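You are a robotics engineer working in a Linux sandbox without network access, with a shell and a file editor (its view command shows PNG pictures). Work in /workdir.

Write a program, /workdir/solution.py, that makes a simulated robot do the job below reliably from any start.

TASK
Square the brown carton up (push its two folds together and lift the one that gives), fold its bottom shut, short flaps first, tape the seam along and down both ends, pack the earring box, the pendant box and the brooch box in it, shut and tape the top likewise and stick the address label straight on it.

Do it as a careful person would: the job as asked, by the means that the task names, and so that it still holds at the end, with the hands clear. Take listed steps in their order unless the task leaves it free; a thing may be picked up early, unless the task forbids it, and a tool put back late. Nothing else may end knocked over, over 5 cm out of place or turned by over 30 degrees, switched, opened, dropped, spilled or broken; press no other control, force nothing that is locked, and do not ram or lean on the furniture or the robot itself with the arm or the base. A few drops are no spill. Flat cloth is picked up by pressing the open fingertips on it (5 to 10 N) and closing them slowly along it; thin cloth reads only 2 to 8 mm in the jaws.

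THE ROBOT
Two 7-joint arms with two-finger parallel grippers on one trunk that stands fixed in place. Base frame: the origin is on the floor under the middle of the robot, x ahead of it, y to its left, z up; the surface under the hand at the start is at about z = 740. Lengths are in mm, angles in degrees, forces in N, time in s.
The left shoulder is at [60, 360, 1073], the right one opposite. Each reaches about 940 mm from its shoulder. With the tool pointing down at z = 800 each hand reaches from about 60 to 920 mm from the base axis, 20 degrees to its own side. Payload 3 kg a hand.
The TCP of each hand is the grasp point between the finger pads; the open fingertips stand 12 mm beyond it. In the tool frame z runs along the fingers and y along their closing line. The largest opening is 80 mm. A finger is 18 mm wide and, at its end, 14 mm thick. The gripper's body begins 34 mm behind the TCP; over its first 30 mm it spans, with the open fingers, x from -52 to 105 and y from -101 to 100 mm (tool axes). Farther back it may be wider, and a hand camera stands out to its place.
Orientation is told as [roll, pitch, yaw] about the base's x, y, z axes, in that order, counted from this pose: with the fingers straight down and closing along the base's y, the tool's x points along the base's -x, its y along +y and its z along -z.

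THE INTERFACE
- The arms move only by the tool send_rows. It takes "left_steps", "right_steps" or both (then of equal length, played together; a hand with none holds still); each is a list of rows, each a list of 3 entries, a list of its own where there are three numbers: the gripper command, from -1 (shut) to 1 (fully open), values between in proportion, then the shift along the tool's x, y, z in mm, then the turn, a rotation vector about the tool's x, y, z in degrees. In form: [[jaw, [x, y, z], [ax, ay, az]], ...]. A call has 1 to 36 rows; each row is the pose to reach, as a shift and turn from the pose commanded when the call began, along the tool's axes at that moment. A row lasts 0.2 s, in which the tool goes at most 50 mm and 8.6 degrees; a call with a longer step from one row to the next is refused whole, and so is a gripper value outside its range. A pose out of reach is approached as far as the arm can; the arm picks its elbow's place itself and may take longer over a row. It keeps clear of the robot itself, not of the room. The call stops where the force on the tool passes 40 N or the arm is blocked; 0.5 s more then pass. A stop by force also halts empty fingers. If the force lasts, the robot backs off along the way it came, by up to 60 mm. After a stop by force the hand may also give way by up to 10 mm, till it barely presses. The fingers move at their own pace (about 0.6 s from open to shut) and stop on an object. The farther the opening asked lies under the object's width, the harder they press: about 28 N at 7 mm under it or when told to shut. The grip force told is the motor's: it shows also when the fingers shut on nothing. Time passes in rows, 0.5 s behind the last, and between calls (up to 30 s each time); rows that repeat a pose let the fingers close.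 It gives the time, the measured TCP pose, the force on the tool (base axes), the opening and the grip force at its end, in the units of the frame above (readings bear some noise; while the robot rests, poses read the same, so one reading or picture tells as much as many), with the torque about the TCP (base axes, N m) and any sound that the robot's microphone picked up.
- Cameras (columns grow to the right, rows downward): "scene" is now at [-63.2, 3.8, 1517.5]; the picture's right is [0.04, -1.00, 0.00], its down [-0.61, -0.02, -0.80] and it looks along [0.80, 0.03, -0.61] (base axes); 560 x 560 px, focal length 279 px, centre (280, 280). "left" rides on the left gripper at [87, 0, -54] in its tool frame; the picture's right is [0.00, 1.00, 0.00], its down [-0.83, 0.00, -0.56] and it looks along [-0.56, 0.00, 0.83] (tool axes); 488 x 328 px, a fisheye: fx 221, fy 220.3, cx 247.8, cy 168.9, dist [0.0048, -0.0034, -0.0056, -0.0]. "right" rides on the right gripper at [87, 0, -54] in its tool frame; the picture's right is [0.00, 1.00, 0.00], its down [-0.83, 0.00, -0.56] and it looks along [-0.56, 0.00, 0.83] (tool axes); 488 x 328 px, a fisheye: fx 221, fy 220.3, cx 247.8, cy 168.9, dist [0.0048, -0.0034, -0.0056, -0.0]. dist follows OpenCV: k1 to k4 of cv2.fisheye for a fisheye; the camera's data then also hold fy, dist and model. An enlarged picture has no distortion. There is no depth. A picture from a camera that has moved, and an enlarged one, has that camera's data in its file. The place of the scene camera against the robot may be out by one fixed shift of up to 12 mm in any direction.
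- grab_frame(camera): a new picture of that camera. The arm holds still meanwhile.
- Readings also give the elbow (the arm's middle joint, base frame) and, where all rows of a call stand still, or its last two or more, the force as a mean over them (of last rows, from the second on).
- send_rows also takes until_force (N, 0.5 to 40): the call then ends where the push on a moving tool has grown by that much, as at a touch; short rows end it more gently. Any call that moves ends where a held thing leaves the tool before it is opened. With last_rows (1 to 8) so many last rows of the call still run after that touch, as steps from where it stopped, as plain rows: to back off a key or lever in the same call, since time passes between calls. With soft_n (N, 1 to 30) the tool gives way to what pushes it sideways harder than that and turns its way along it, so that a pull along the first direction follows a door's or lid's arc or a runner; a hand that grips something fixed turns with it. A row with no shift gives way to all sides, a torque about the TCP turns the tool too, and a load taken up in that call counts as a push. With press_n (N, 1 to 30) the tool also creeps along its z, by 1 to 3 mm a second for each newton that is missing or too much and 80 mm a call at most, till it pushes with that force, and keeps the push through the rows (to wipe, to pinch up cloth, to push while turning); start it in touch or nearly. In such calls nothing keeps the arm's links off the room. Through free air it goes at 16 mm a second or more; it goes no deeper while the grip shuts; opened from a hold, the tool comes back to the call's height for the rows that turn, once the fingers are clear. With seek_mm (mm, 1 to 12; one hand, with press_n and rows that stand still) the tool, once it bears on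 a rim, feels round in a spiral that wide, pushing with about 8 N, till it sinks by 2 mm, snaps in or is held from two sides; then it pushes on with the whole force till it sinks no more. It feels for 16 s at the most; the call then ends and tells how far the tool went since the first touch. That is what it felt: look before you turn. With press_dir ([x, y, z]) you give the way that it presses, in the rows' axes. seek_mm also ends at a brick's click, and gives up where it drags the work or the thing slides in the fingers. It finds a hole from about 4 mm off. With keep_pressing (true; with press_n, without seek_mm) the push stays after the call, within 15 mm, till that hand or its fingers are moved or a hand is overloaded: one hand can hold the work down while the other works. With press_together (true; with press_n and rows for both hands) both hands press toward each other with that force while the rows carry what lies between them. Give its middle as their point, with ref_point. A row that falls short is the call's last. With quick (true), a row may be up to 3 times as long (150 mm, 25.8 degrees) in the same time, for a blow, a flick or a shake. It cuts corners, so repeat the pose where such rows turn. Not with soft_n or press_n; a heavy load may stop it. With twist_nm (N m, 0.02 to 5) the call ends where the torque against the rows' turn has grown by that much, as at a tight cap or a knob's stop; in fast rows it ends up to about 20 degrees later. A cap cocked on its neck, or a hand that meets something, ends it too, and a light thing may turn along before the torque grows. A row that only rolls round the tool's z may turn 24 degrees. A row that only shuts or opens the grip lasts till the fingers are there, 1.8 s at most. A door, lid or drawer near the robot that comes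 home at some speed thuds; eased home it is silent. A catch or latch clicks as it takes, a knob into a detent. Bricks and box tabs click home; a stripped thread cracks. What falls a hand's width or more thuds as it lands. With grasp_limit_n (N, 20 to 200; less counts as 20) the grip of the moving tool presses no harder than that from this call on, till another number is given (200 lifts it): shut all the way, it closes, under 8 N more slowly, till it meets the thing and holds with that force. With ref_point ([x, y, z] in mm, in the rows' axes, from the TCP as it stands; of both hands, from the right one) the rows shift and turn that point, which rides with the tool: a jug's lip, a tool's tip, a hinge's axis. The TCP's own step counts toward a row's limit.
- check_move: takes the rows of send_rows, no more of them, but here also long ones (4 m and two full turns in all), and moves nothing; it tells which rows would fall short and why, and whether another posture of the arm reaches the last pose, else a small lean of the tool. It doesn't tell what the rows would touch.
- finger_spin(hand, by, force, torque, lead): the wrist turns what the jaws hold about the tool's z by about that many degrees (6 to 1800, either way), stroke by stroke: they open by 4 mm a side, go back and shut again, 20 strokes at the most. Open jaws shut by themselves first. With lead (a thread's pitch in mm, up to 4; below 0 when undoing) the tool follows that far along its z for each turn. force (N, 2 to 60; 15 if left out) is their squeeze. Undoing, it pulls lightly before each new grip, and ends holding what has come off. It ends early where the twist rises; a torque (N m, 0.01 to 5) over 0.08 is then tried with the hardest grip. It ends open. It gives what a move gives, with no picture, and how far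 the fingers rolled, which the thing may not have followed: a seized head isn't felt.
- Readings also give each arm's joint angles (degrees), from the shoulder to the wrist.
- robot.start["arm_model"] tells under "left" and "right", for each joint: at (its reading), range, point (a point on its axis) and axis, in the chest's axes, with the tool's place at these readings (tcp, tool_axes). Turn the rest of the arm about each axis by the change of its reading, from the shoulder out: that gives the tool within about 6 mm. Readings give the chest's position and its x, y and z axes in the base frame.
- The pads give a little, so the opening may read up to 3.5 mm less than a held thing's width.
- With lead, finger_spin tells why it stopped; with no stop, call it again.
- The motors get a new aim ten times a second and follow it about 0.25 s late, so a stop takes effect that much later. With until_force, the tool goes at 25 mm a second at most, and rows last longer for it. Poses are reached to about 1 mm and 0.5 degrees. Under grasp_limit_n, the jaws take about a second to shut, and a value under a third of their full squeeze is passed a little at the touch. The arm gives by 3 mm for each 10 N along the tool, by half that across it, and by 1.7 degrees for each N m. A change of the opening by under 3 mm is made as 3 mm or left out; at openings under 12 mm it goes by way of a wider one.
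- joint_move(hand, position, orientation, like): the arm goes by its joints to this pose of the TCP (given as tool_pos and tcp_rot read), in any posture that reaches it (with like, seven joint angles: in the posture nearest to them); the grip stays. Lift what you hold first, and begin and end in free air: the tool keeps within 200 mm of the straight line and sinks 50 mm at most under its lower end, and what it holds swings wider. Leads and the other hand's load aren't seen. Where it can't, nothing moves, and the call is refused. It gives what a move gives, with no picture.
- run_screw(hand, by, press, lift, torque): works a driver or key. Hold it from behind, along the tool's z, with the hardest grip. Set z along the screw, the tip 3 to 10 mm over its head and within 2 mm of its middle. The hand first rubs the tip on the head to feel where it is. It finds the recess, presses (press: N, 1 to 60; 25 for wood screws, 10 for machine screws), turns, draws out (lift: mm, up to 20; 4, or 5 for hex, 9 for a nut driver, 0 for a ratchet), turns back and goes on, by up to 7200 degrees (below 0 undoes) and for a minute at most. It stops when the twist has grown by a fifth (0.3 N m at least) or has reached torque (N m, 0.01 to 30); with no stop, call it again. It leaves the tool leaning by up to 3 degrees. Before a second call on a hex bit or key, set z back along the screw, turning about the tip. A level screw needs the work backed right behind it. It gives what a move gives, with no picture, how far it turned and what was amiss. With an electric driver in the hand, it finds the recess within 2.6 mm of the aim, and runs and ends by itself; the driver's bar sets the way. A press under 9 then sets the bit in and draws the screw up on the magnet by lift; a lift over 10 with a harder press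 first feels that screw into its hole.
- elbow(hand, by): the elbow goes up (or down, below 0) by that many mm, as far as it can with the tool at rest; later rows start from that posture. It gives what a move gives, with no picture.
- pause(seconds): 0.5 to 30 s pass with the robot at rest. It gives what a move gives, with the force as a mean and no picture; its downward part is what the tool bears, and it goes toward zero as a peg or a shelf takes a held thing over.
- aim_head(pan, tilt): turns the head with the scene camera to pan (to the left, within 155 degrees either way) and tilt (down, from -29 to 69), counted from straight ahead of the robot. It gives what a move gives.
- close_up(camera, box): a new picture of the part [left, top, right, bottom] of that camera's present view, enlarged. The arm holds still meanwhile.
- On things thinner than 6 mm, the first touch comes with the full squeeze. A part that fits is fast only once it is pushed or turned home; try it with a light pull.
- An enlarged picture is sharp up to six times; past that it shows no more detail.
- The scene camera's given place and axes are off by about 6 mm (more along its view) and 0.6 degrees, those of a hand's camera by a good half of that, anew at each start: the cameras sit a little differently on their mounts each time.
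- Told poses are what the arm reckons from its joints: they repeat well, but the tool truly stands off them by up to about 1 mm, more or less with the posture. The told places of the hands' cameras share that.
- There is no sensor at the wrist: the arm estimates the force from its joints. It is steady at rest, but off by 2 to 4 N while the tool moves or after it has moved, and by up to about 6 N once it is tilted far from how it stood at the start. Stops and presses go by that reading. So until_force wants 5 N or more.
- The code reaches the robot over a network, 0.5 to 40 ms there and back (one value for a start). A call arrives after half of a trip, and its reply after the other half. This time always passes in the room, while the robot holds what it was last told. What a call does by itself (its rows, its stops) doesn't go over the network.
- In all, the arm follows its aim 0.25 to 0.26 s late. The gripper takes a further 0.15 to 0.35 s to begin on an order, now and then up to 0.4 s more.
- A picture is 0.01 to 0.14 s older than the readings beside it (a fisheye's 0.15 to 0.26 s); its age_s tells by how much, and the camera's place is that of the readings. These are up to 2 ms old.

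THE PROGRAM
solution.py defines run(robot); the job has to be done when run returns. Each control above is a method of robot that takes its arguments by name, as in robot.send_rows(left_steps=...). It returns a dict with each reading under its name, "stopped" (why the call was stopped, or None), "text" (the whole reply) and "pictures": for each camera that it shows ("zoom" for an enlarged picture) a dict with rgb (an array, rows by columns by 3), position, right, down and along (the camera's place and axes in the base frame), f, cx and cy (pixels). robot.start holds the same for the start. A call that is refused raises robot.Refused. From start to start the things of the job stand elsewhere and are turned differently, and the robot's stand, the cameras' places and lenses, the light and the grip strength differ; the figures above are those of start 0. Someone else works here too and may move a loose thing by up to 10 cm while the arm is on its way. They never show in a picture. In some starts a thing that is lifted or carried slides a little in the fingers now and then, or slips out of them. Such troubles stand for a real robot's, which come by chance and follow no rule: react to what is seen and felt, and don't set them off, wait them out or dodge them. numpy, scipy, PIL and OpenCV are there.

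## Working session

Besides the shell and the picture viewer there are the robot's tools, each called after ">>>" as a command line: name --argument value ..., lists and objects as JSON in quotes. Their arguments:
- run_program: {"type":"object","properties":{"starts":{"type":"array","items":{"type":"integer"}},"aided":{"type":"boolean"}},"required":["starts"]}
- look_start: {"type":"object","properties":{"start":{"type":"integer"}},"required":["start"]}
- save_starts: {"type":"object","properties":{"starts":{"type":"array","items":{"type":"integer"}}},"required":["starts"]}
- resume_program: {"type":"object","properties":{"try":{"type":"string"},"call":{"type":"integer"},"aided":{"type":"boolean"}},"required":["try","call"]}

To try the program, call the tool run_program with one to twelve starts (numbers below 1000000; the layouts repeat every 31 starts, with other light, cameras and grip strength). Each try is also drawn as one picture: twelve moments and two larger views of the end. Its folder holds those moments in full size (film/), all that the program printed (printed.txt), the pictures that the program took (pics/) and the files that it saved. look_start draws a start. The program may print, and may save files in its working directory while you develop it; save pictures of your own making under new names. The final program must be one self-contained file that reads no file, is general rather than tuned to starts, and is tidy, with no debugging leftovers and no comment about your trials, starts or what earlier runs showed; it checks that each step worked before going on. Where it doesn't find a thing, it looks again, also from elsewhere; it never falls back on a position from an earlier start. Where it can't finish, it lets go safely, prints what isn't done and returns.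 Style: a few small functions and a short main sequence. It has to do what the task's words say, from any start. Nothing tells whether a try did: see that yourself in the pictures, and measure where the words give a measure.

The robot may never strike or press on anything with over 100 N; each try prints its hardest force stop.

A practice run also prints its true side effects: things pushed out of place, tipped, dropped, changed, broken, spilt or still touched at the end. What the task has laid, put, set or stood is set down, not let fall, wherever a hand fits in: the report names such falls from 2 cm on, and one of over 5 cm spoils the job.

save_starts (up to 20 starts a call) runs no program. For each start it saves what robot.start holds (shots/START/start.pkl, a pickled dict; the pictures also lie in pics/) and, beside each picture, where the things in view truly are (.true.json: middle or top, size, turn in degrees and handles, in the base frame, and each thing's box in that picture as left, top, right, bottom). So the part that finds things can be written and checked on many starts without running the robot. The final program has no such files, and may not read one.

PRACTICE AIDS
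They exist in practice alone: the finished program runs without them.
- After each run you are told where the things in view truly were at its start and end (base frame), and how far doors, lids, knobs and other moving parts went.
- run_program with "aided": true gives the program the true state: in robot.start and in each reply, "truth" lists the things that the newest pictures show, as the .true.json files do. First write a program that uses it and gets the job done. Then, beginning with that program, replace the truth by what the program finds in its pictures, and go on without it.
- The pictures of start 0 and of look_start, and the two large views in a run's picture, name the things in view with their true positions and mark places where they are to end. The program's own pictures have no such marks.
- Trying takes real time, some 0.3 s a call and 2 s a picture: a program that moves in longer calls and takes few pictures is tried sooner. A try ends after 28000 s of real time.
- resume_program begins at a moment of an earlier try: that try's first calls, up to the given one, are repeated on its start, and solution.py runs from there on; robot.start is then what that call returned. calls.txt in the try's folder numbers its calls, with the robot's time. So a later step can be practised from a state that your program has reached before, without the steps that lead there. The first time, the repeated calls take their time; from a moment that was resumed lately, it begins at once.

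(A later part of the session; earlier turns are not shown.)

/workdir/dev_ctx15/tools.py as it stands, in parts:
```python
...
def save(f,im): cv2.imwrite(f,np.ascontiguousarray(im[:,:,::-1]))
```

View /workdir/runs/121_start271/film.png

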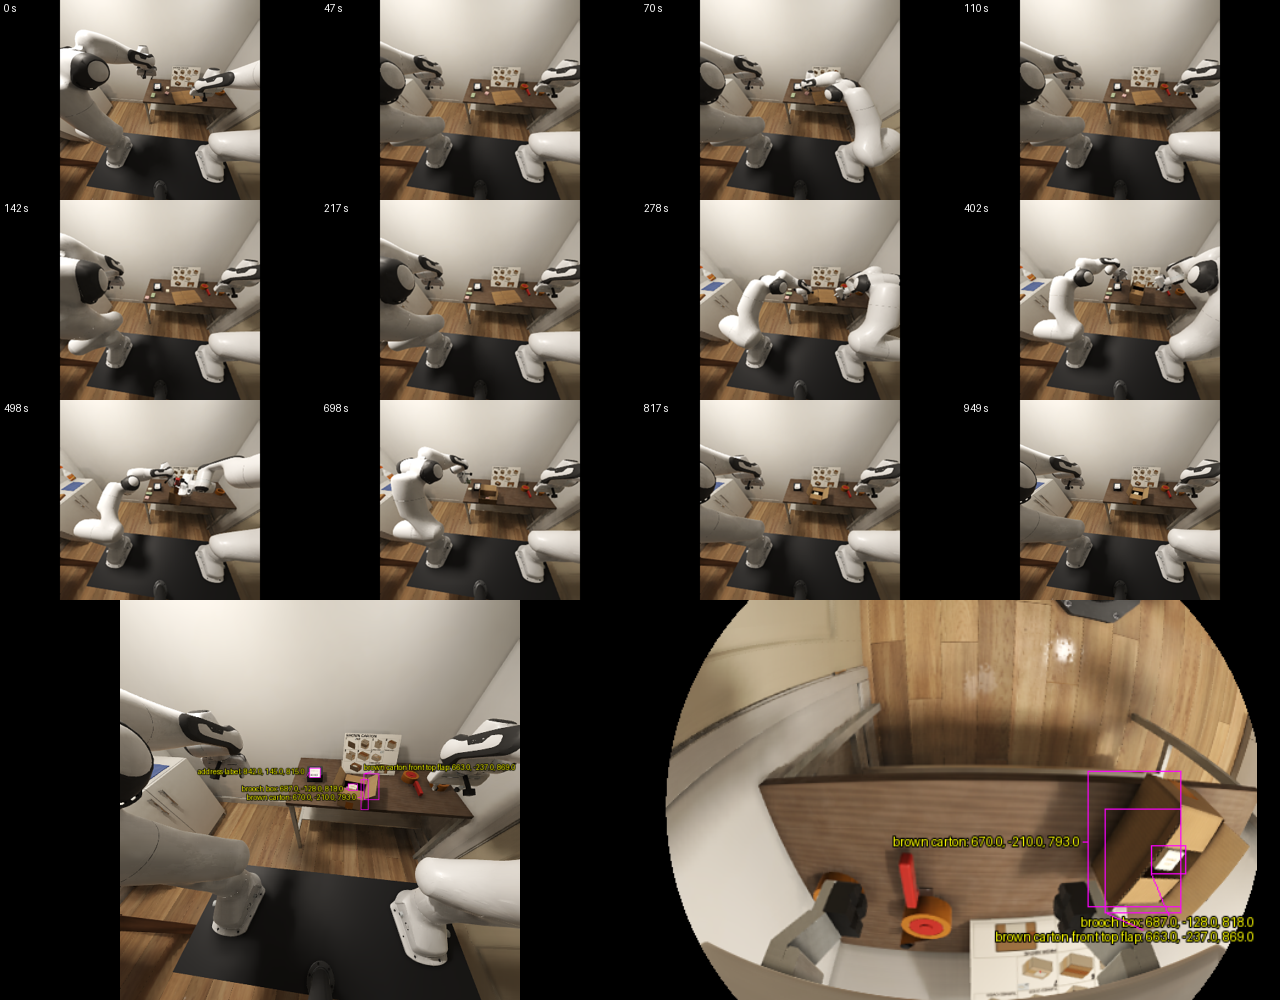

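```bash
cd /workdir; wc -l runs/121_start271/calls.txt; tail -150 runs/121_start271/calls.txt | cut -c1-170; ls runs/121_start271/pics | tail -60; cat dev/p4_job.py
```

```text
505 runs/121_start271/calls.txt
356 569.4 s send_rows
357 570.7 s send_rows
358 575.6 s send_rows
359 577.8 s send_rows
360 579.7 s send_rows
361 580.8 s send_rows
362 586.7 s send_rows
363 586.7 s close_up
364 593.5 s send_rows
365 595.3 s send_rows
366 600.2 s send_rows
367 602.7 s send_rows
368 607.0 s send_rows
369 607.1 s close_up
370 609.2 s close_up
371 615.8 s send_rows
372 617.1 s send_rows
373 619.0 s send_rows
374 625.9 s send_rows
375 628.2 s send_rows
376 629.4 s send_rows
377 636.7 s send_rows
378 636.7 s close_up
379 639.3 s close_up
380 646.9 s send_rows
381 647.9 s pause
382 647.9 s grab_frame
383 649.2 s send_rows
384 651.3 s send_rows
385 653.0 s send_rows
386 653.9 s send_rows
387 656.0 s send_rows
388 656.0 s close_up
389 663.3 s send_rows
390 668.4 s send_rows
391 670.1 s send_rows
392 671.6 s send_rows
393 674.9 s send_rows
394 679.2 s send_rows
395 679.2 s close_up
396 682.1 s close_up
397 689.2 s send_rows
398 690.2 s pause
399 690.2 s grab_frame
400 691.5 s send_rows
401 693.6 s send_rows
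402 695.3 s send_rows
403 696.2 s send_rows
404 698.3 s send_rows
405 698.4 s close_up
406 705.8 s send_rows
407 709.8 s send_rows
408 711.5 s send_rows
409 713.0 s send_rows
410 715.7 s send_rows
411 720.2 s send_rows
412 720.2 s close_up
413 723.0 s close_up
414 729.5 s send_rows
415 730.5 s pause
416 730.5 s grab_frame
417 731.9 s send_rows
418 734.0 s send_rows
419 735.9 s send_rows
420 736.8 s send_rows
421 739.0 s send_rows
422 739.0 s close_up
423 746.1 s send_rows
424 748.9 s send_rows
425 750.6 s send_rows
426 752.4 s send_rows
427 754.7 s send_rows
428 759.0 s send_rows
429 759.0 s close_up
430 764.8 s send_rows
431 766.1 s send_rows
432 773.9 s send_rows
433 775.2 s send_rows
434 778.9 s send_rows
435 780.0 s send_rows
436 783.8 s send_rows
437 783.8 s close_up
438 790.8 s send_rows
439 792.1 s send_rows
440 794.2 s send_rows
441 800.9 s send_rows
442 803.0 s send_rows
443 804.1 s send_rows
444 811.9 s send_rows
445 816.6 s joint_move
446 816.6 s close_up
447 823.4 s send_rows
448 824.9 s send_rows
449 826.6 s send_rows
450 828.5 s send_rows
451 830.1 s send_rows
452 832.0 s send_rows
453 836.5 s send_rows
454 837.2 s joint_move
455 838.4 s send_rows
456 838.4 s close_up
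457 845.2 s send_rows
458 846.8 s send_rows
459 848.3 s send_rows
460 850.2 s send_rows
461 852.3 s send_rows
462 854.2 s send_rows
463 858.7 s send_rows
464 859.5 s joint_move
465 860.6 s send_rows
466 860.6 s close_up
467 867.4 s send_rows
468 869.0 s send_rows
469 870.5 s send_rows
470 872.5 s send_rows
471 874.6 s send_rows
472 876.5 s send_rows
473 881.0 s send_rows
474 881.8 s joint_move
475 882.9 s send_rows
476 882.9 s close_up
477 889.8 s send_rows
478 891.5 s send_rows
479 893.2 s send_rows
480 895.1 s send_rows
481 896.6 s send_rows
482 898.5 s send_rows
483 903.0 s send_rows
484 903.8 s joint_move
485 904.5 s joint_move
486 905.6 s send_rows
487 905.6 s close_up
488 912.3 s send_rows
489 914.0 s send_rows
490 915.7 s send_rows
491 917.6 s send_rows
492 919.1 s send_rows
493 921.0 s send_rows
494 925.5 s send_rows
495 926.4 s joint_move
496 927.5 s send_rows
497 927.5 s close_up
498 934.1 s send_rows
499 936.0 s send_rows
500 937.7 s send_rows
501 939.6 s send_rows
502 941.4 s send_rows
503 943.3 s send_rows
504 947.8 s send_rows
505 948.5 s joint_move
334_right.json
334_right.png
345_right.json
345_right.png
348_right.json
348_right.png
354_zoom.json
354_zoom.png
385_zoom.json
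385_zoom.png
387_zoom.json
387_zoom.png
388_zoom.json
388_zoom.png
405_zoom.json
405_zoom.png
412_zoom.json
412_zoom.png
413_zoom.json
413_zoom.png
422_zoom.json
422_zoom.png
423_zoom.json
423_zoom.png
426_left.json
426_left.png
432_zoom.json
432_zoom.png
440_zoom.json
440_zoom.png
441_zoom.json
441_zoom.png
444_left.json
444_left.png
451_zoom.json
451_zoom.png
458_zoom.json
458_zoom.png
459_zoom.json
459_zoom.png
462_left.json
462_left.png
469_zoom.json
469_zoom.png
476_zoom.json
476_zoom.png
485_zoom.json
485_zoom.png
495_zoom.json
495_zoom.png
505_zoom.json
505_zoom.png
516_zoom.json
516_zoom.png
526_zoom.json
526_zoom.png
537_zoom.json
537_zoom.png
548_zoom.json
548_zoom.png


# --------------------------------------------------------------------- job

def near(carton, goal, mm, degrees):
    return np.linalg.norm(carton.O - goal.O) < mm and abs(wrap(bearing(carton.X) - bearing(goal.X), 180)) < degrees


class Job:
    """The steps. Each begins and ends with the hands parked and the carton just seen."""

    def __init__(self, robot):
        self.arms = Arms(robot)
        self.eyes = Eyes(self.arms)
        self.carton = place(700, -200, -90)     # the middle of the first search
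        self.angles = [2]                       # of its walls while it lies, then of its upper flaps
        self.places = None
        self.boxes = dict.fromkeys(BOXES, vec(0, 0, 0))     # those still on the table
        self.gun_home = None        # where the tape gun is to be put back
        self.gun_drawn = 0          # by how much it was drawn into reach

    def do(self, step):
        """Tries a step until its checks hold."""
        for tries in range(6):
            try:
                if tries:
                    self.let_go()
                    self.look()
                return step()
            except (Stopped, self.arms.robot.Refused) as trouble:
                reason = trouble
        raise Failed(reason)

    def let_go(self):
        """Backs both hands off, puts what they carry back where it was and parks them."""
        arms = self.arms
        for hand in (RIGHT, LEFT):      # the left one is what holds the carton still
            if hand not in arms.source or arms.now[hand + '_gripper_force'] < 3 or arms.width(hand) < 10:
                arms.grip(hand, arms.width(hand) + 12)
            arms.attempt({hand: shifted(arms.aim[hand], -arms.aim[hand].R[:, 2] * 50)}, 8)
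        for hand, pose in list(arms.source.items()):
            put_down(arms, hand, pose, 1000)
        arms.park()

    def look(self, carton=None, angles=None):
        """Parks the hands and finds the carton, which is expected as given or as last seen."""
        self.arms.park()
        carton = carton or self.carton
        find = self.eyes.lying if carton.O[2] == TABLE else self.eyes.standing
        self.carton, self.angles = find(carton, self.angles if angles is None else angles)

    def look_round(self):
        self.look()
        check(self.eyes.calibrate(self.carton), 'the cameras do not agree')
        self.eyes.find_table()
        check(self.eyes.label(), 'the label is not to be seen')
        self.places = Places(self.eyes.table, self.eyes.gun())
        self.look()

    def arrange_boxes(self, zone):
        """Moves boxes until none is in the zone and each can be picked up for packing."""
        for _ in range(12):
            for name, at in self.eyes.boxes(self.boxes).items():
                off = at - self.boxes[name]
                if np.hypot(*off[:2]) > 4 or abs(wrap(off[2], 90)) > 5:     # less is noise: keep the plan
                    self.boxes[name] = at
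            layout = Layout(self.arms, self.eyes.table, self.eyes.feeder, carton_shape(self.carton, self.angles),
                            self.places.packing, zone, next(iter(self.boxes)))
            moves = layout.plan(self.boxes)
            if not moves:
                return layout
            act, name, grip, to = moves[0]
            act(self.arms, self.eyes, name, self.boxes[name], grip, to)
            self.boxes[name] = to
            self.look()
        raise Stopped('the boxes do not come out of the way')

    def make_room(self, *more):
        flat = self.carton if self.carton.O[2] == TABLE else self.places.flat
        self.arrange_boxes(np.vstack([self.places.work_zone(flat), *more]))

    def bring_near(self):
        """One hand fetches the flat carton, two set it straight."""
        goal = self.places.flat
        for spots, mm, degrees in (({RIGHT: 75}, 25, 90), ({LEFT: -75, RIGHT: 190}, 8, 3)):
            if not near(self.carton, goal, mm, degrees):
                self.make_room()
                drag_flat(self.arms, self.carton, goal, spots)
                self.look(goal)
            check(near(self.carton, goal, mm + 5, degrees + 1), 'the flat carton does not follow the fingers')

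    def open_up(self):
        self.make_room()
        if self.angles[0] < 15:
            raise_fold(self.arms, self.carton)
            self.look()
        check(self.angles[0] > 15, 'the fold does not rise')

    def square_up(self):
        if self.angles[0] < 58:
            break_creases(self.arms, self.carton, self.angles[0])
            self.look()
        check(self.angles[0] > 58, 'the walls spring back')

    def stand(self):
        x, y, _ = self.carton.O
        self.make_room(region(x - 35, x + 35, y, y + 245))      # under the left hand, wherever the carton has slid
        stand_up(self.arms, self.carton, self.angles[0], self.places.across.O[:2])
        self.look(self.places.across, [0] * 4)

    def shut_short_flaps(self):
        for level in (84.5, 78):        # one that stands up a little may wedge the long flaps
            fold_short_flaps(self.arms, self.carton)
            self.look(None, [self.angles[0], 88, self.angles[2], 88])
            if min(self.angles[1::2]) > level:
                return
        raise Stopped('the short flaps spring back')

    def turn_to(self, goal):
        swivel(self.arms, self.carton, self.angles, goal)
        self.look(goal, [np.mean(self.angles[::2]), np.mean(self.angles[1::2])] * 2)
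        check(near(self.carton, goal, 20, 6), 'the carton does not turn')

    def turn_seam_ahead(self):
        self.turn_to(self.places.ahead(self.carton.O[2]))

    def shut_long_flaps(self):
        fold_long_flaps(self.arms, self.carton, max(0, -min(self.angles[::2])))
        self.look(None, [42, 90, 42, 90])
        check(min(self.angles[::2]) > 33, 'the long flaps spring back')

    def take_gun(self):
        gun = self.eyes.gun()
        if not within_reach(RIGHT, on_gun(gun)):
            slide_gun(self.arms, gun, 45)
            self.gun_drawn += 45
            gun = self.eyes.gun()
        self.gun_home = self.gun_home or on_gun(gun)
        take(self.arms, RIGHT, on_gun(gun), 0, 22, -gun.X * 10)     # one finger braces the gun at its roll

    def lay_gun_down(self):
        self.arms.move({RIGHT: self.gun_home._replace(p=vec(620, self.gun_home.p[1], 1000), jaw=0)}, 25)
        put_down(self.arms, RIGHT, self.gun_home, 0)
        self.gun_home = None
        self.arms.park()

    def tape(self):
        if not self.eyes.taped(self.carton):
            self.take_gun()
            self.carton, self.angles = self.eyes.standing(self.carton, self.angles)
            hold_long_flaps(self.arms, self.carton)
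            bring_gun(self.arms, self.carton)
            tape_seam(self.arms, self.carton)
            tape_near_end(self.arms, self.carton)
            self.lay_gun_down()
            check(self.eyes.taped(self.carton), 'the tape does not run along the seam and down the end')
        self.look(None, [])

    def put_gun_back(self):
        if self.gun_home:       # it has slipped out of the fingers on its way there
            self.take_gun()
            self.lay_gun_down()
        if self.gun_drawn:
            slide_gun(self.arms, self.eyes.gun(), -self.gun_drawn)
            self.arms.park()

    def turn_upright(self):
        self.make_room()
        flip(self.arms, self.carton)
        self.look(self.carton._replace(O=vec(*self.carton.O[:2], RIM_UPRIGHT)), [0] * 4)

    def open_wide(self):
        spread_long_flaps(self.arms, self.carton)
        self.look(None, [-46, 0, -46, 0])
        check(max(self.angles[::2]) < -35, 'the long flaps spring back')

    def turn_for_packing(self):
        self.make_room()
        self.turn_to(self.places.packing)

    def pack(self, name):
        if not near(self.carton, self.places.packing, 20, 6):
            self.turn_for_packing()
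        grip = next(self.arrange_boxes(self.places.packing_zone()).packing_grips(name, self.boxes), None)
        if not grip:
            self.turn_seam_ahead()
            raise Stopped(f'the {name} cannot be got at')
        take_box(self.arms, self.eyes, name, self.boxes[name], grip)
        self.arms.shift(LEFT, UP * 190, 25)
        self.carton, self.angles = self.eyes.standing(self.carton, self.angles)
        lower_in(self.arms, self.carton, name, grip)
        del self.boxes[name]
        self.look()

    def put_label_on(self):
        if not self.eyes.label_on(self.carton):
            label = self.eyes.label()
            if label:
                take_label(self.arms, label)
            else:       # it has stayed on a finger
                self.arms.grip(LEFT, 0)
            lay_label(self.arms, self.carton)
            self.look()
            check(self.eyes.label_on(self.carton), 'the label is not on the carton')

    def press_label(self):
        label = self.eyes.label_on(self.carton)
        check(label, 'the label is not on the carton')
        dab_label(self.arms, label)
        self.look()
        label = self.eyes.label_on(self.carton)
        if not (label and near(label, self.carton, 60, 5)):
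            raise Failed('the label does not lie straight on the carton')


def run(robot):
    job = Job(robot)
    shut = [job.shut_short_flaps, job.turn_seam_ahead, job.shut_long_flaps]
    stages = {'square the carton up': [job.look_round, job.bring_near, job.open_up, job.square_up, job.stand],
              'fold the bottom shut': shut,
              'tape the bottom': [job.tape],
              'pack the boxes': [job.turn_upright, job.open_wide, *(partial(job.pack, name) for name in BOXES)],
              'fold the top shut': shut,
              'tape the top': [job.tape],
              'stick the label on': [job.put_label_on, job.press_label],
              'put the tape gun back': [job.put_gun_back]}
    for n, steps in enumerate(stages.values()):
        try:
            for step in steps:
                job.do(step)
        except (Failed, robot.Refused) as trouble:
            print(f'Stopped because {trouble}. Not done:', ', '.join(list(stages)[n:]))
            with suppress(Failed, robot.Refused):
                job.let_go()
            return
    print('The carton is packed, taped and labelled.')
```

View /workdir/m.png

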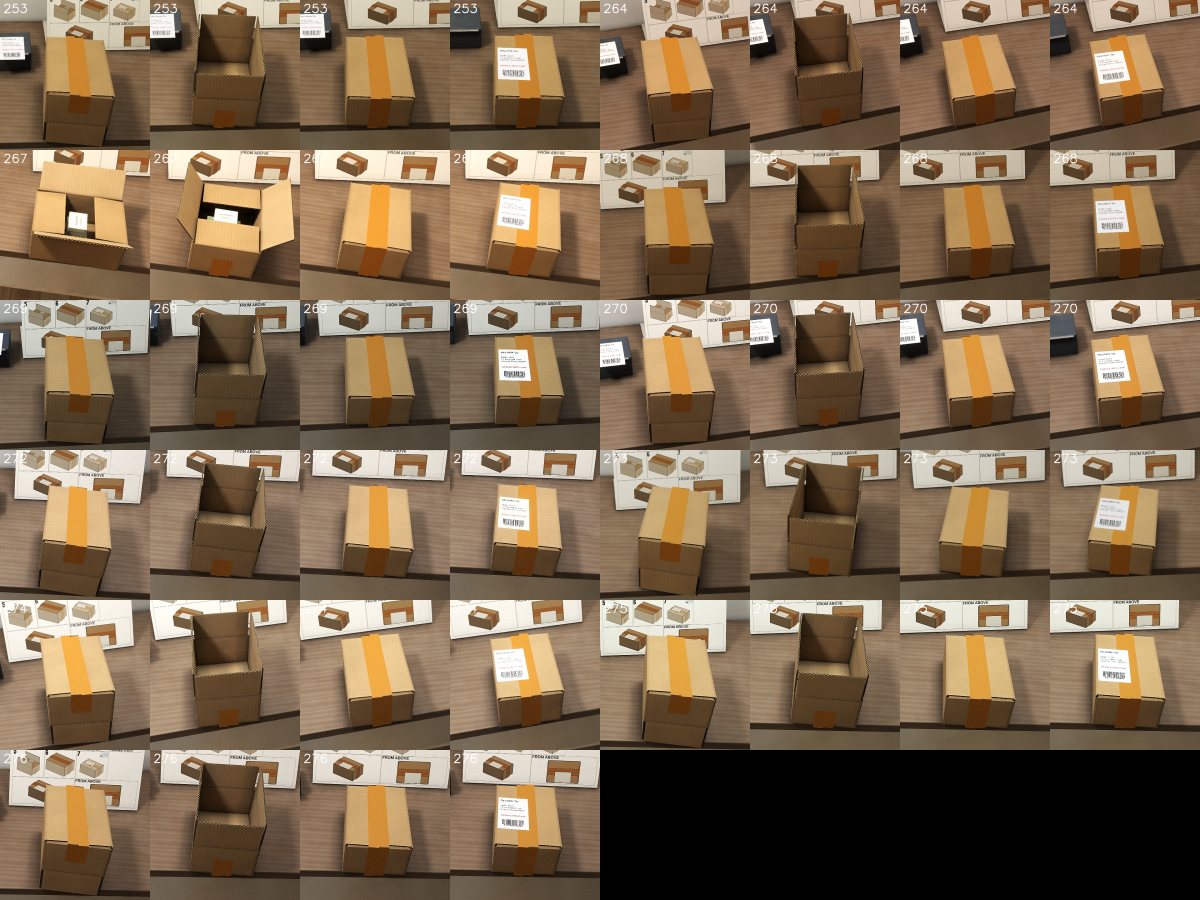

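View /workdir/m1.png

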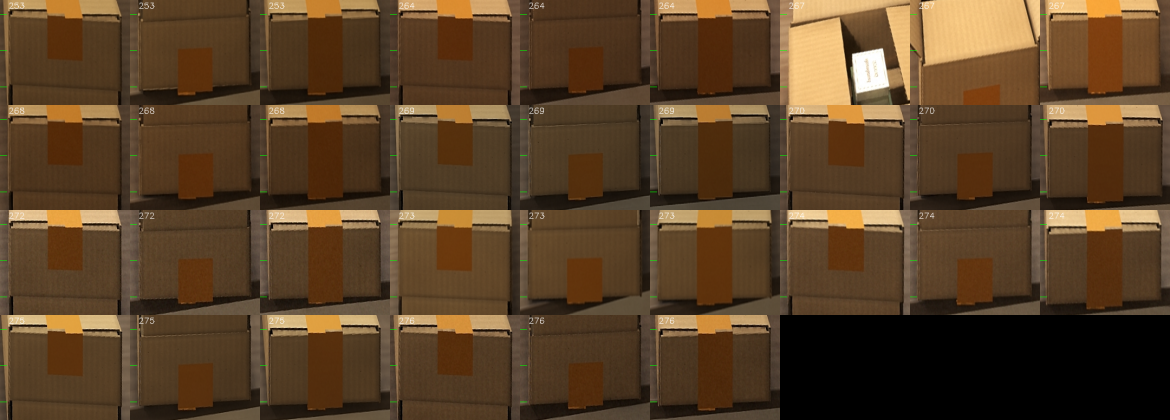

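```bash
cd /workdir; python3 - <<'E'
from PIL import Image, ImageDraw
ns=['432_zoom','440_zoom','441_zoom','444_left','451_zoom','458_zoom','459_zoom','462_left','469_zoom','476_zoom','485_zoom','495_zoom']
W=Image.new('RGB',(1600,1200))
for i,n in enumerate(ns):
    im=Image.open(f'runs/121_start271/pics/{n}.png').convert('RGB'); im.thumbnail((400,400)); ImageDraw.Draw(im).text((4,4),n,fill='cyan'); W.paste(im,(i%4*400,i//4*400))
W.save('m2.png')
E
cat dev/p3_box.py; grep -n "def fold_short_flaps" -B25 -A22 dev/p2_do.py
```

```text
# ------------------------------------------------------------------- boxes

CUBE_EDGES = np.array([p for p in product(np.linspace(-1, 1, 7), repeat=3) if np.sort(np.abs(p))[1] == 1])
CARRIES = [Grip(hand, quarter, tilt, 6 - tilt / 8) for hand, tilt, quarter in product(SIDE, (0, 25, 45), range(4))]
PULLS = [Grip(hand, *lean, depth) for depth in (2, 12)      # pressed near its edge, a box is apt to rock
         for lean in ((0, 10), (2, 10), (0, 42), (1, 35), (3, 35)) for hand in SIDE]


def box_shape(name, at):
    return box_form(name)(*at)


def feeder_shape(label):
    return np.vstack([cuboid_shape(size, FEEDER_TOP, *(label.O + label.X * behind)[:2], bearing(label.X))
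                      for size, behind in (((122, 120, 75), 26), ((114, 76, 20), 0))])


def region(x0, x1, y0, y1, top=TABLE + 30):
    return cuboid_shape((x1 - x0, y1 - y0, 300), top, (x0 + x1) / 2, (y0 + y1) / 2, 0)


def gap(one, other):
    """The least distance between two shapes up to 20 mm, below 0 where they overlap."""
    other = other[(distance(other, one[:, 3]).T < np.linalg.norm(one[:, 4], axis=1) + 20).any(axis=1)]
    return min(distance(a, (CUBE_EDGES * b[:, None, 4] @ b[:, :3] + b[:, None, 3]).reshape(-1, 3)).min(initial=20)
               for a, b in ((one, other), (other, one)))


def on_box(name, at, grip, slack=22, up=0):
    """The hand's pose at a box, its fingers slack mm wider than the box."""
    size, camera = BOXES[name], heading(at[2] + 90 * grip.quarter)
    return Pose(vec(*at[:2], TABLE + size[2] + up - grip.depth),
                axes(leaning(camera, grip.tilt), camera), size[1 - grip.quarter % 2] + slack)


def shoulder_to_wrist(hand, pose):
    return pose.p - pose.R[:, 2] * 210 - vec(60, SIDE[hand] * 360, 1073)


def within_reach(hand, pose):
    arm = shoulder_to_wrist(hand, pose)
    return np.linalg.norm(arm) < 785 and -15 < SIDE[hand] * (swing_and_twist(hand, pose.R)[3] - bearing(arm)) < 280


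def wrist_shape(hand, pose):
    """The housing of the wrist, which stands out from the tool's axis towards the shoulder."""
    R = axes(pose.R[:, 2], -shoulder_to_wrist(hand, pose))
    return block(pose.p + R @ vec(88, 0, -210), (55, 100, 55), R)[None]


def pulling(name, at, grip, up):
    """Shut fingers that lean away from their shoulder, their tips up mm over the lid, grip.depth before its middle."""
    away = bearing(at[:2] - (60, SIDE[grip.hand] * 360))
    R = axes(leaning(heading(away), grip.tilt), heading(away + 90 * grip.quarter))
    lowest = vec(-9, -13.5, -12) * np.sign(R[2].round(2))
    return Pose(vec(*at[:2], TABLE + BOXES[name][2] + up) - heading(away) * grip.depth - R @ lowest, R, 0)


class Places:
    """Where the carton is worked on: far enough onto the table not to tip, and within both hands' reach."""

    def __init__(self, table, gun):
        x, further = table.front + 100, table.front - 530
        y = max(-180 + .8 * further, gun.O[1] + max(0, -110 * gun.X[1]) + 390)
        self.flat = place(x - 10, y, -90)
        self.across = place(x + 10, y, -90, RIM_BOTTOM_UP)
        self.ahead = partial(place, x, y, -4 - further / 6)
        self.packing = place(x - 38, -98 + 1.4 * further, -90, RIM_UPRIGHT)

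    def packing_zone(self):
        x, y, _ = self.packing.O
        return region(0, x + 85, y - 145, y + 115)

    def work_zone(self, flat):
        """What has to be free of boxes: the way of the flat carton, the work places and the left hand's room."""
        x, y, _ = self.flat.O
        ways = [lying_shape(at, flat.O[1] + (y - flat.O[1]) * k, bearing(flat.X) * (1 - k) - 90 * k)
                for at, k in ((flat.O[0], 0), (x, 0), (x, .5))]
        lean, packing = self.ahead().Y[0], self.packing.O
        return np.vstack([*ways, region(0, x + 145, -600, y + 125), region(0, x + 110 + 180 * lean, y, y + 200),
                          region(0, x + 60, y, y + 250), region(0, packing[0] + 145, y, packing[1] + 145)])


class Layout:
    """Plans how to get the boxes out of a zone and to where they can be picked up for packing."""

    def __init__(self, arms, table, feeder, carton, packing, zone, first):
        self.arms, self.table, self.zone, self.first = arms, table, zone, first
        fixed = [feeder, region(table.front + 400, 1200, -600, 600, 1000)]
        self.now = np.vstack([*fixed, carton])
        self.later = np.vstack([*fixed, standing_shape(RIM_UPRIGHT, *packing.O[:2], -90, 0, -46, 0, -46, 0)])

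    def possible(self, name, at, grips, obstacles):
        """Those of the grips that the box fits into, that touch nothing else and that the arm can reach."""
        for grip in grips:
            pose, lifted = on_box(name, at, grip), on_box(name, at, grip, up=50)
            if pose.jaw <= 80 and within_reach(grip.hand, pose):
                shapes = [hand_shape(pose), hand_shape(lifted), wrist_shape(grip.hand, pose),
                          moved(box_shape(name, at), np.eye(3), UP * 50)]
                way = [shifted(pose, UP * 100), pose]
                if gap(np.vstack(shapes), obstacles) > 6 and self.arms.reaches(grip.hand, way):
                    yield grip

    def at_packing(self, name, boxes):
        """What will stand about when it is this box's turn to be packed."""
        order = list(BOXES)
        return np.vstack([self.later] + [box_shape(other, boxes[other]) for other in order[order.index(name) + 1:]
                                         if other in boxes])

    def packing_grips(self, name, boxes):
        grips = [Grip(LEFT, quarter, PACKING_TILT, 4 * (name != next(iter(BOXES)))) for quarter in (0, 2, 1, 3)]
        return self.possible(name, boxes[name], grips, self.at_packing(name, boxes))

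    def fault(self, name, boxes):
        """0 for a box that is ready to be packed, 1 if it can be readied in its turn, 2 if not, 3 in the zone.

        3 more if it has to be moved now and no grip can get at it.
        """
        at = boxes[name]
        if gap(box_shape(name, at), self.zone) < 0:
            fault = 3
        elif any(self.packing_grips(name, boxes)):
            return 0
        elif name != self.first and any(self.possible(name, at, CARRIES, self.at_packing(name, boxes))):
            return 1
        else:
            fault = 2
        return fault + 3 * (not any(self.carrying_grips(name, boxes)))

    def faults(self, boxes):
        return sum(self.fault(name, boxes) for name in boxes)

    def obstacles(self, name, boxes):
        return np.vstack([self.now] + [box_shape(*other) for other in boxes.items() if other[0] != name])

    def spots(self, name, boxes):
        """Free places and turns for a box, those with room about them and far to the left first."""
        front, left = self.table
        off_table = region(0, 1200, left, 900), region(0, front, -600, 900)
        taken = np.vstack([self.obstacles(name, boxes), self.zone, *off_table])
        grid = np.array([(x, y, TABLE + 15) for x in range(front + 40, 830, 10) for y in range(left - 40, -60, -10)])
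        room = distance(taken, grid).min(axis=1)
        for n in np.argsort(-np.minimum(room, 42) - grid[:, 1] / 20 + grid[:, 0] / 200):
            turned = (vec(*grid[n, :2], yaw) for yaw in (0, 90, 180, 270, 45, 135, 225, 315) if room[n] > 32)
            yield from (at for at in turned if gap(box_shape(name, at), taken) > 10)

    def carrying_grips(self, name, boxes):
        return self.possible(name, boxes[name], CARRIES, self.obstacles(name, boxes))

    def carries(self, boxes, perfect):
        """Each box, grip and new place that lessen the faults, or leave none that the box has a part in."""
        faults = self.faults(boxes)
        for name in boxes:
            grips = list(self.carrying_grips(name, boxes))
            without = self.faults({other: at for other, at in boxes.items() if other != name})
            for to in self.spots(name, boxes) if grips and without < faults else ():
                for grip in self.possible(name, to, grips, self.obstacles(name, boxes)):
                    if self.faults({**boxes, name: to}) > (without if perfect else faults - 1):
                        break
                    yield Move(carry_box, name, grip, to), [on_box(name, at, grip, up=up)
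                                                            for at in (boxes[name], to) for up in (80, 0, 80)]

    def pulls(self, boxes, names, most):
        """Each way to slide one of the named boxes that leaves at most so many faults, the best first."""
        found = []
        for far, name, way in product((70, 35), names, (150, 180, 120, 210, 90, 240)):
            path, obstacles = boxes[name] + np.linspace(0, far, 5)[:, None] * heading(way), self.obstacles(name, boxes)
            if (path[-1][0] > self.table.front + 50 and path[-1][1] < self.table.left - 50
                    and gap(np.vstack([box_shape(name, at) for at in path[1:]]), obstacles) > 2):
                faults = self.faults({**boxes, name: path[-1]})
                for grip in PULLS if faults <= most else ():
                    hands = [pulling(name, at, grip, 0) for at in path]
                    if within_reach(grip.hand, hands[0]) and gap(np.vstack([*map(hand_shape, hands)]), obstacles) > 5:
                        move = Move(pull_box, name, grip, path[-1])
                        found.append((faults, move, [shifted(hands[0], UP * 80), *hands]))
        yield from (pull[1:] for pull in sorted(found, key=lambda pull: pull[0]))

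    def next_move(self, boxes):
        """The best move that the arm can make, or None."""
        faults, walled_in = self.faults(boxes), [name for name, at in boxes.items() if self.fault(name, {name: at}) > 3]
        for kind in (self.pulls(boxes, walled_in, faults + 1), self.carries(boxes, True), self.carries(boxes, False),
                     self.pulls(boxes, boxes, faults - 1)) if faults else ():
            for move, way in islice(kind, 40):
                if self.arms.reaches(move.grip.hand, way):
                    return move
        return None

    def plan(self, boxes):
        """The moves that leave the fewest faults, over all orders of taking the boxes."""
        plans = [(self.faults(boxes), [])]
        for order in permutations(boxes):
            state, moves = {name: boxes[name] for name in order}, []
            while len(moves) < 8 and (move := self.next_move(state)):
                state[move.name] = move.to
                moves.append(move)
            if not self.faults(state):
                return moves
            plans.append((self.faults(state), moves))
        return min(plans, key=lambda plan: (plan[0], len(plan[1])))[1]


def take_box(arms, eyes, name, at, grip):
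    """Looks again from just above the box, takes it and lifts it off the table."""
    arms.travel({grip.hand: on_box(name, at, grip, up=60)}, 980)
    at = eyes.box_below(grip.hand, name, at)
    pose = on_box(name, at, grip)
    take(arms, grip.hand, pose, pose.jaw - 24.5, pose.jaw - 23)


def carry_box(arms, eyes, name, at, grip, to):
    take_box(arms, eyes, name, at, grip)
    put_down(arms, grip.hand, on_box(name, to, grip), 870)


def pull_box(arms, eyes, name, at, grip, to):
    """Slides a box that no grip can get at along the table, under the fingertips."""
    arms.travel({grip.hand: pulling(name, at, grip, 50)}, 980)
    eyes.box_below(grip.hand, name, at)
    arms.move({grip.hand: pulling(name, at, grip, 12)}, 15)
    arms.move({grip.hand: pulling(name, at, grip, -3)}, 3)
    arms.move({grip.hand: [pulling(name, to, grip, -3), pulling(name, to, grip, 40)]}, 8)


def lower_in(arms, carton, name, grip):
    """Stacks the held box in the middle of the carton, clear of the short flaps' sweep. The seam lies across."""
    floor = TABLE + CARD + sum(BOXES[other][2] for other in list(BOXES)[:list(BOXES).index(name)])
    at = vec(*(carton.O - carton.Y * 10)[:2], bearing(-carton.Y) - 90 * grip.quarter)

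    def hand(bottom, slack=-2.5):
        return on_box(name, at, grip, slack, bottom - TABLE)
    arms.move({LEFT: arms.route(LEFT, hand(RIM_UPRIGHT + 40), RIM_UPRIGHT + 125)}, 25)
    arms.move({LEFT: hand(floor + 25)}, 10, until_force=12)
    arms.attempt({LEFT: hand(floor + 1.5)}, 4, until_force=10)
    arms.grip(LEFT, hand(floor, 14).jaw)
    arms.move({LEFT: hand(RIM_UPRIGHT + 60, 14)}, 12)
121-    O, X, Y = carton
122-    end, wall = HALF_LENGTH + CARD, HALF_WIDTH + CARD
123-    middle = vec(O[0], O[1], RIM_BOTTOM_UP - HALF_HEIGHT)
124-    on_end = vec(O[0] + 35, O[1], TABLE + end)
125-    upright = vec(O[0], O[1], RIM_UPRIGHT - HALF_HEIGHT)
126-    for start, grip, lift, goal in ((middle, middle, 65, on_end), (on_end, on_end - X * 30 + UP * 10, 40, upright)):
127-        def squeeze(push):
128-            return palms(grip + Y * (wall - push), grip - Y * (wall - push), -Y, 20)
129-        arms.travel(dict(zip((LEFT, RIGHT), squeeze(-35))), 900)
130-        arms.move(both([squeeze(-5)]), 15)
131-        arms.move(both([squeeze(7)]), 3)
132-        roll_over(arms, -Y, start, lift, goal + UP * .5)
133-
134-
135-# ------------------------------------------------------------------- flaps
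136-
137-def folding(crease, inwards, camera, angle, radius, lean, jaw, finger=1):
138-    """The pose in which the leading (1) or trailing (-1) fingertip holds a flap at an angle from upright."""
139-    fingers = leaning(inwards, lean)
140-    closing = inwards * cos(lean) + UP * sin(lean)
141-    outer = UP * sin(angle) - inwards * cos(angle)
142-    tip = crease + radius * (inwards * sin(angle) + UP * cos(angle)) + outer * (CARD + 6.75 * abs(closing @ outer))
143-    return Pose(tip - closing * finger * (jaw / 2 + 6.75) - fingers * 12, axes(fingers, camera), jaw)
144-
145-
146:def fold_short_flaps(arms, carton, furthest=174):
147-    """Both at once, far past level, from where they spring back to level. The seam lies across the table."""
148-    O, X, Y = carton
149-
150-    def hands(angle):
151-        return [folding(O + end * HALF_LENGTH - UP * 3.9, -end, -Y, angle, 38, min(45, (190 - angle) * .7), 64)
152-                for end in (-X, X)]
153-    left, right = hands(-25)
154-    arms.travel({LEFT: shifted(left, UP * 40 - X * 45), RIGHT: shifted(right, UP * 40 + X * 45)}, O[2] + 110)
155-    arms.move(both([(left, right)]), 20)
156-    arms.move(both(hands(a) for a in [*range(0, 161, 10), furthest, furthest]), 5, 4)
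157-    arms.move(both(hands(a) for a in range(150, 69, -20)), 6, 4)
158-    arms.move({LEFT: shifted(arms.aim[LEFT], UP * 80 - X * 50), RIGHT: shifted(arms.aim[RIGHT], UP * 80 + X * 50)})
159-
160-
161-def spread_long_flaps(arms, carton):
162-    """Bends both long flaps outwards, to let a hand in. The seam points ahead."""
163-    O, X, Y = carton
164-
165-    def hands(angle):
166-        return [folding(O + side * (HALF_WIDTH + CARD), side, -X, angle, 56, -35, 56, -1) for side in (Y, -Y)]
167-    left, right = hands(-8)
168-    arms.travel({LEFT: shifted(left, UP * 45), RIGHT: shifted(right, UP * 45)}, O[2] + 130)
```

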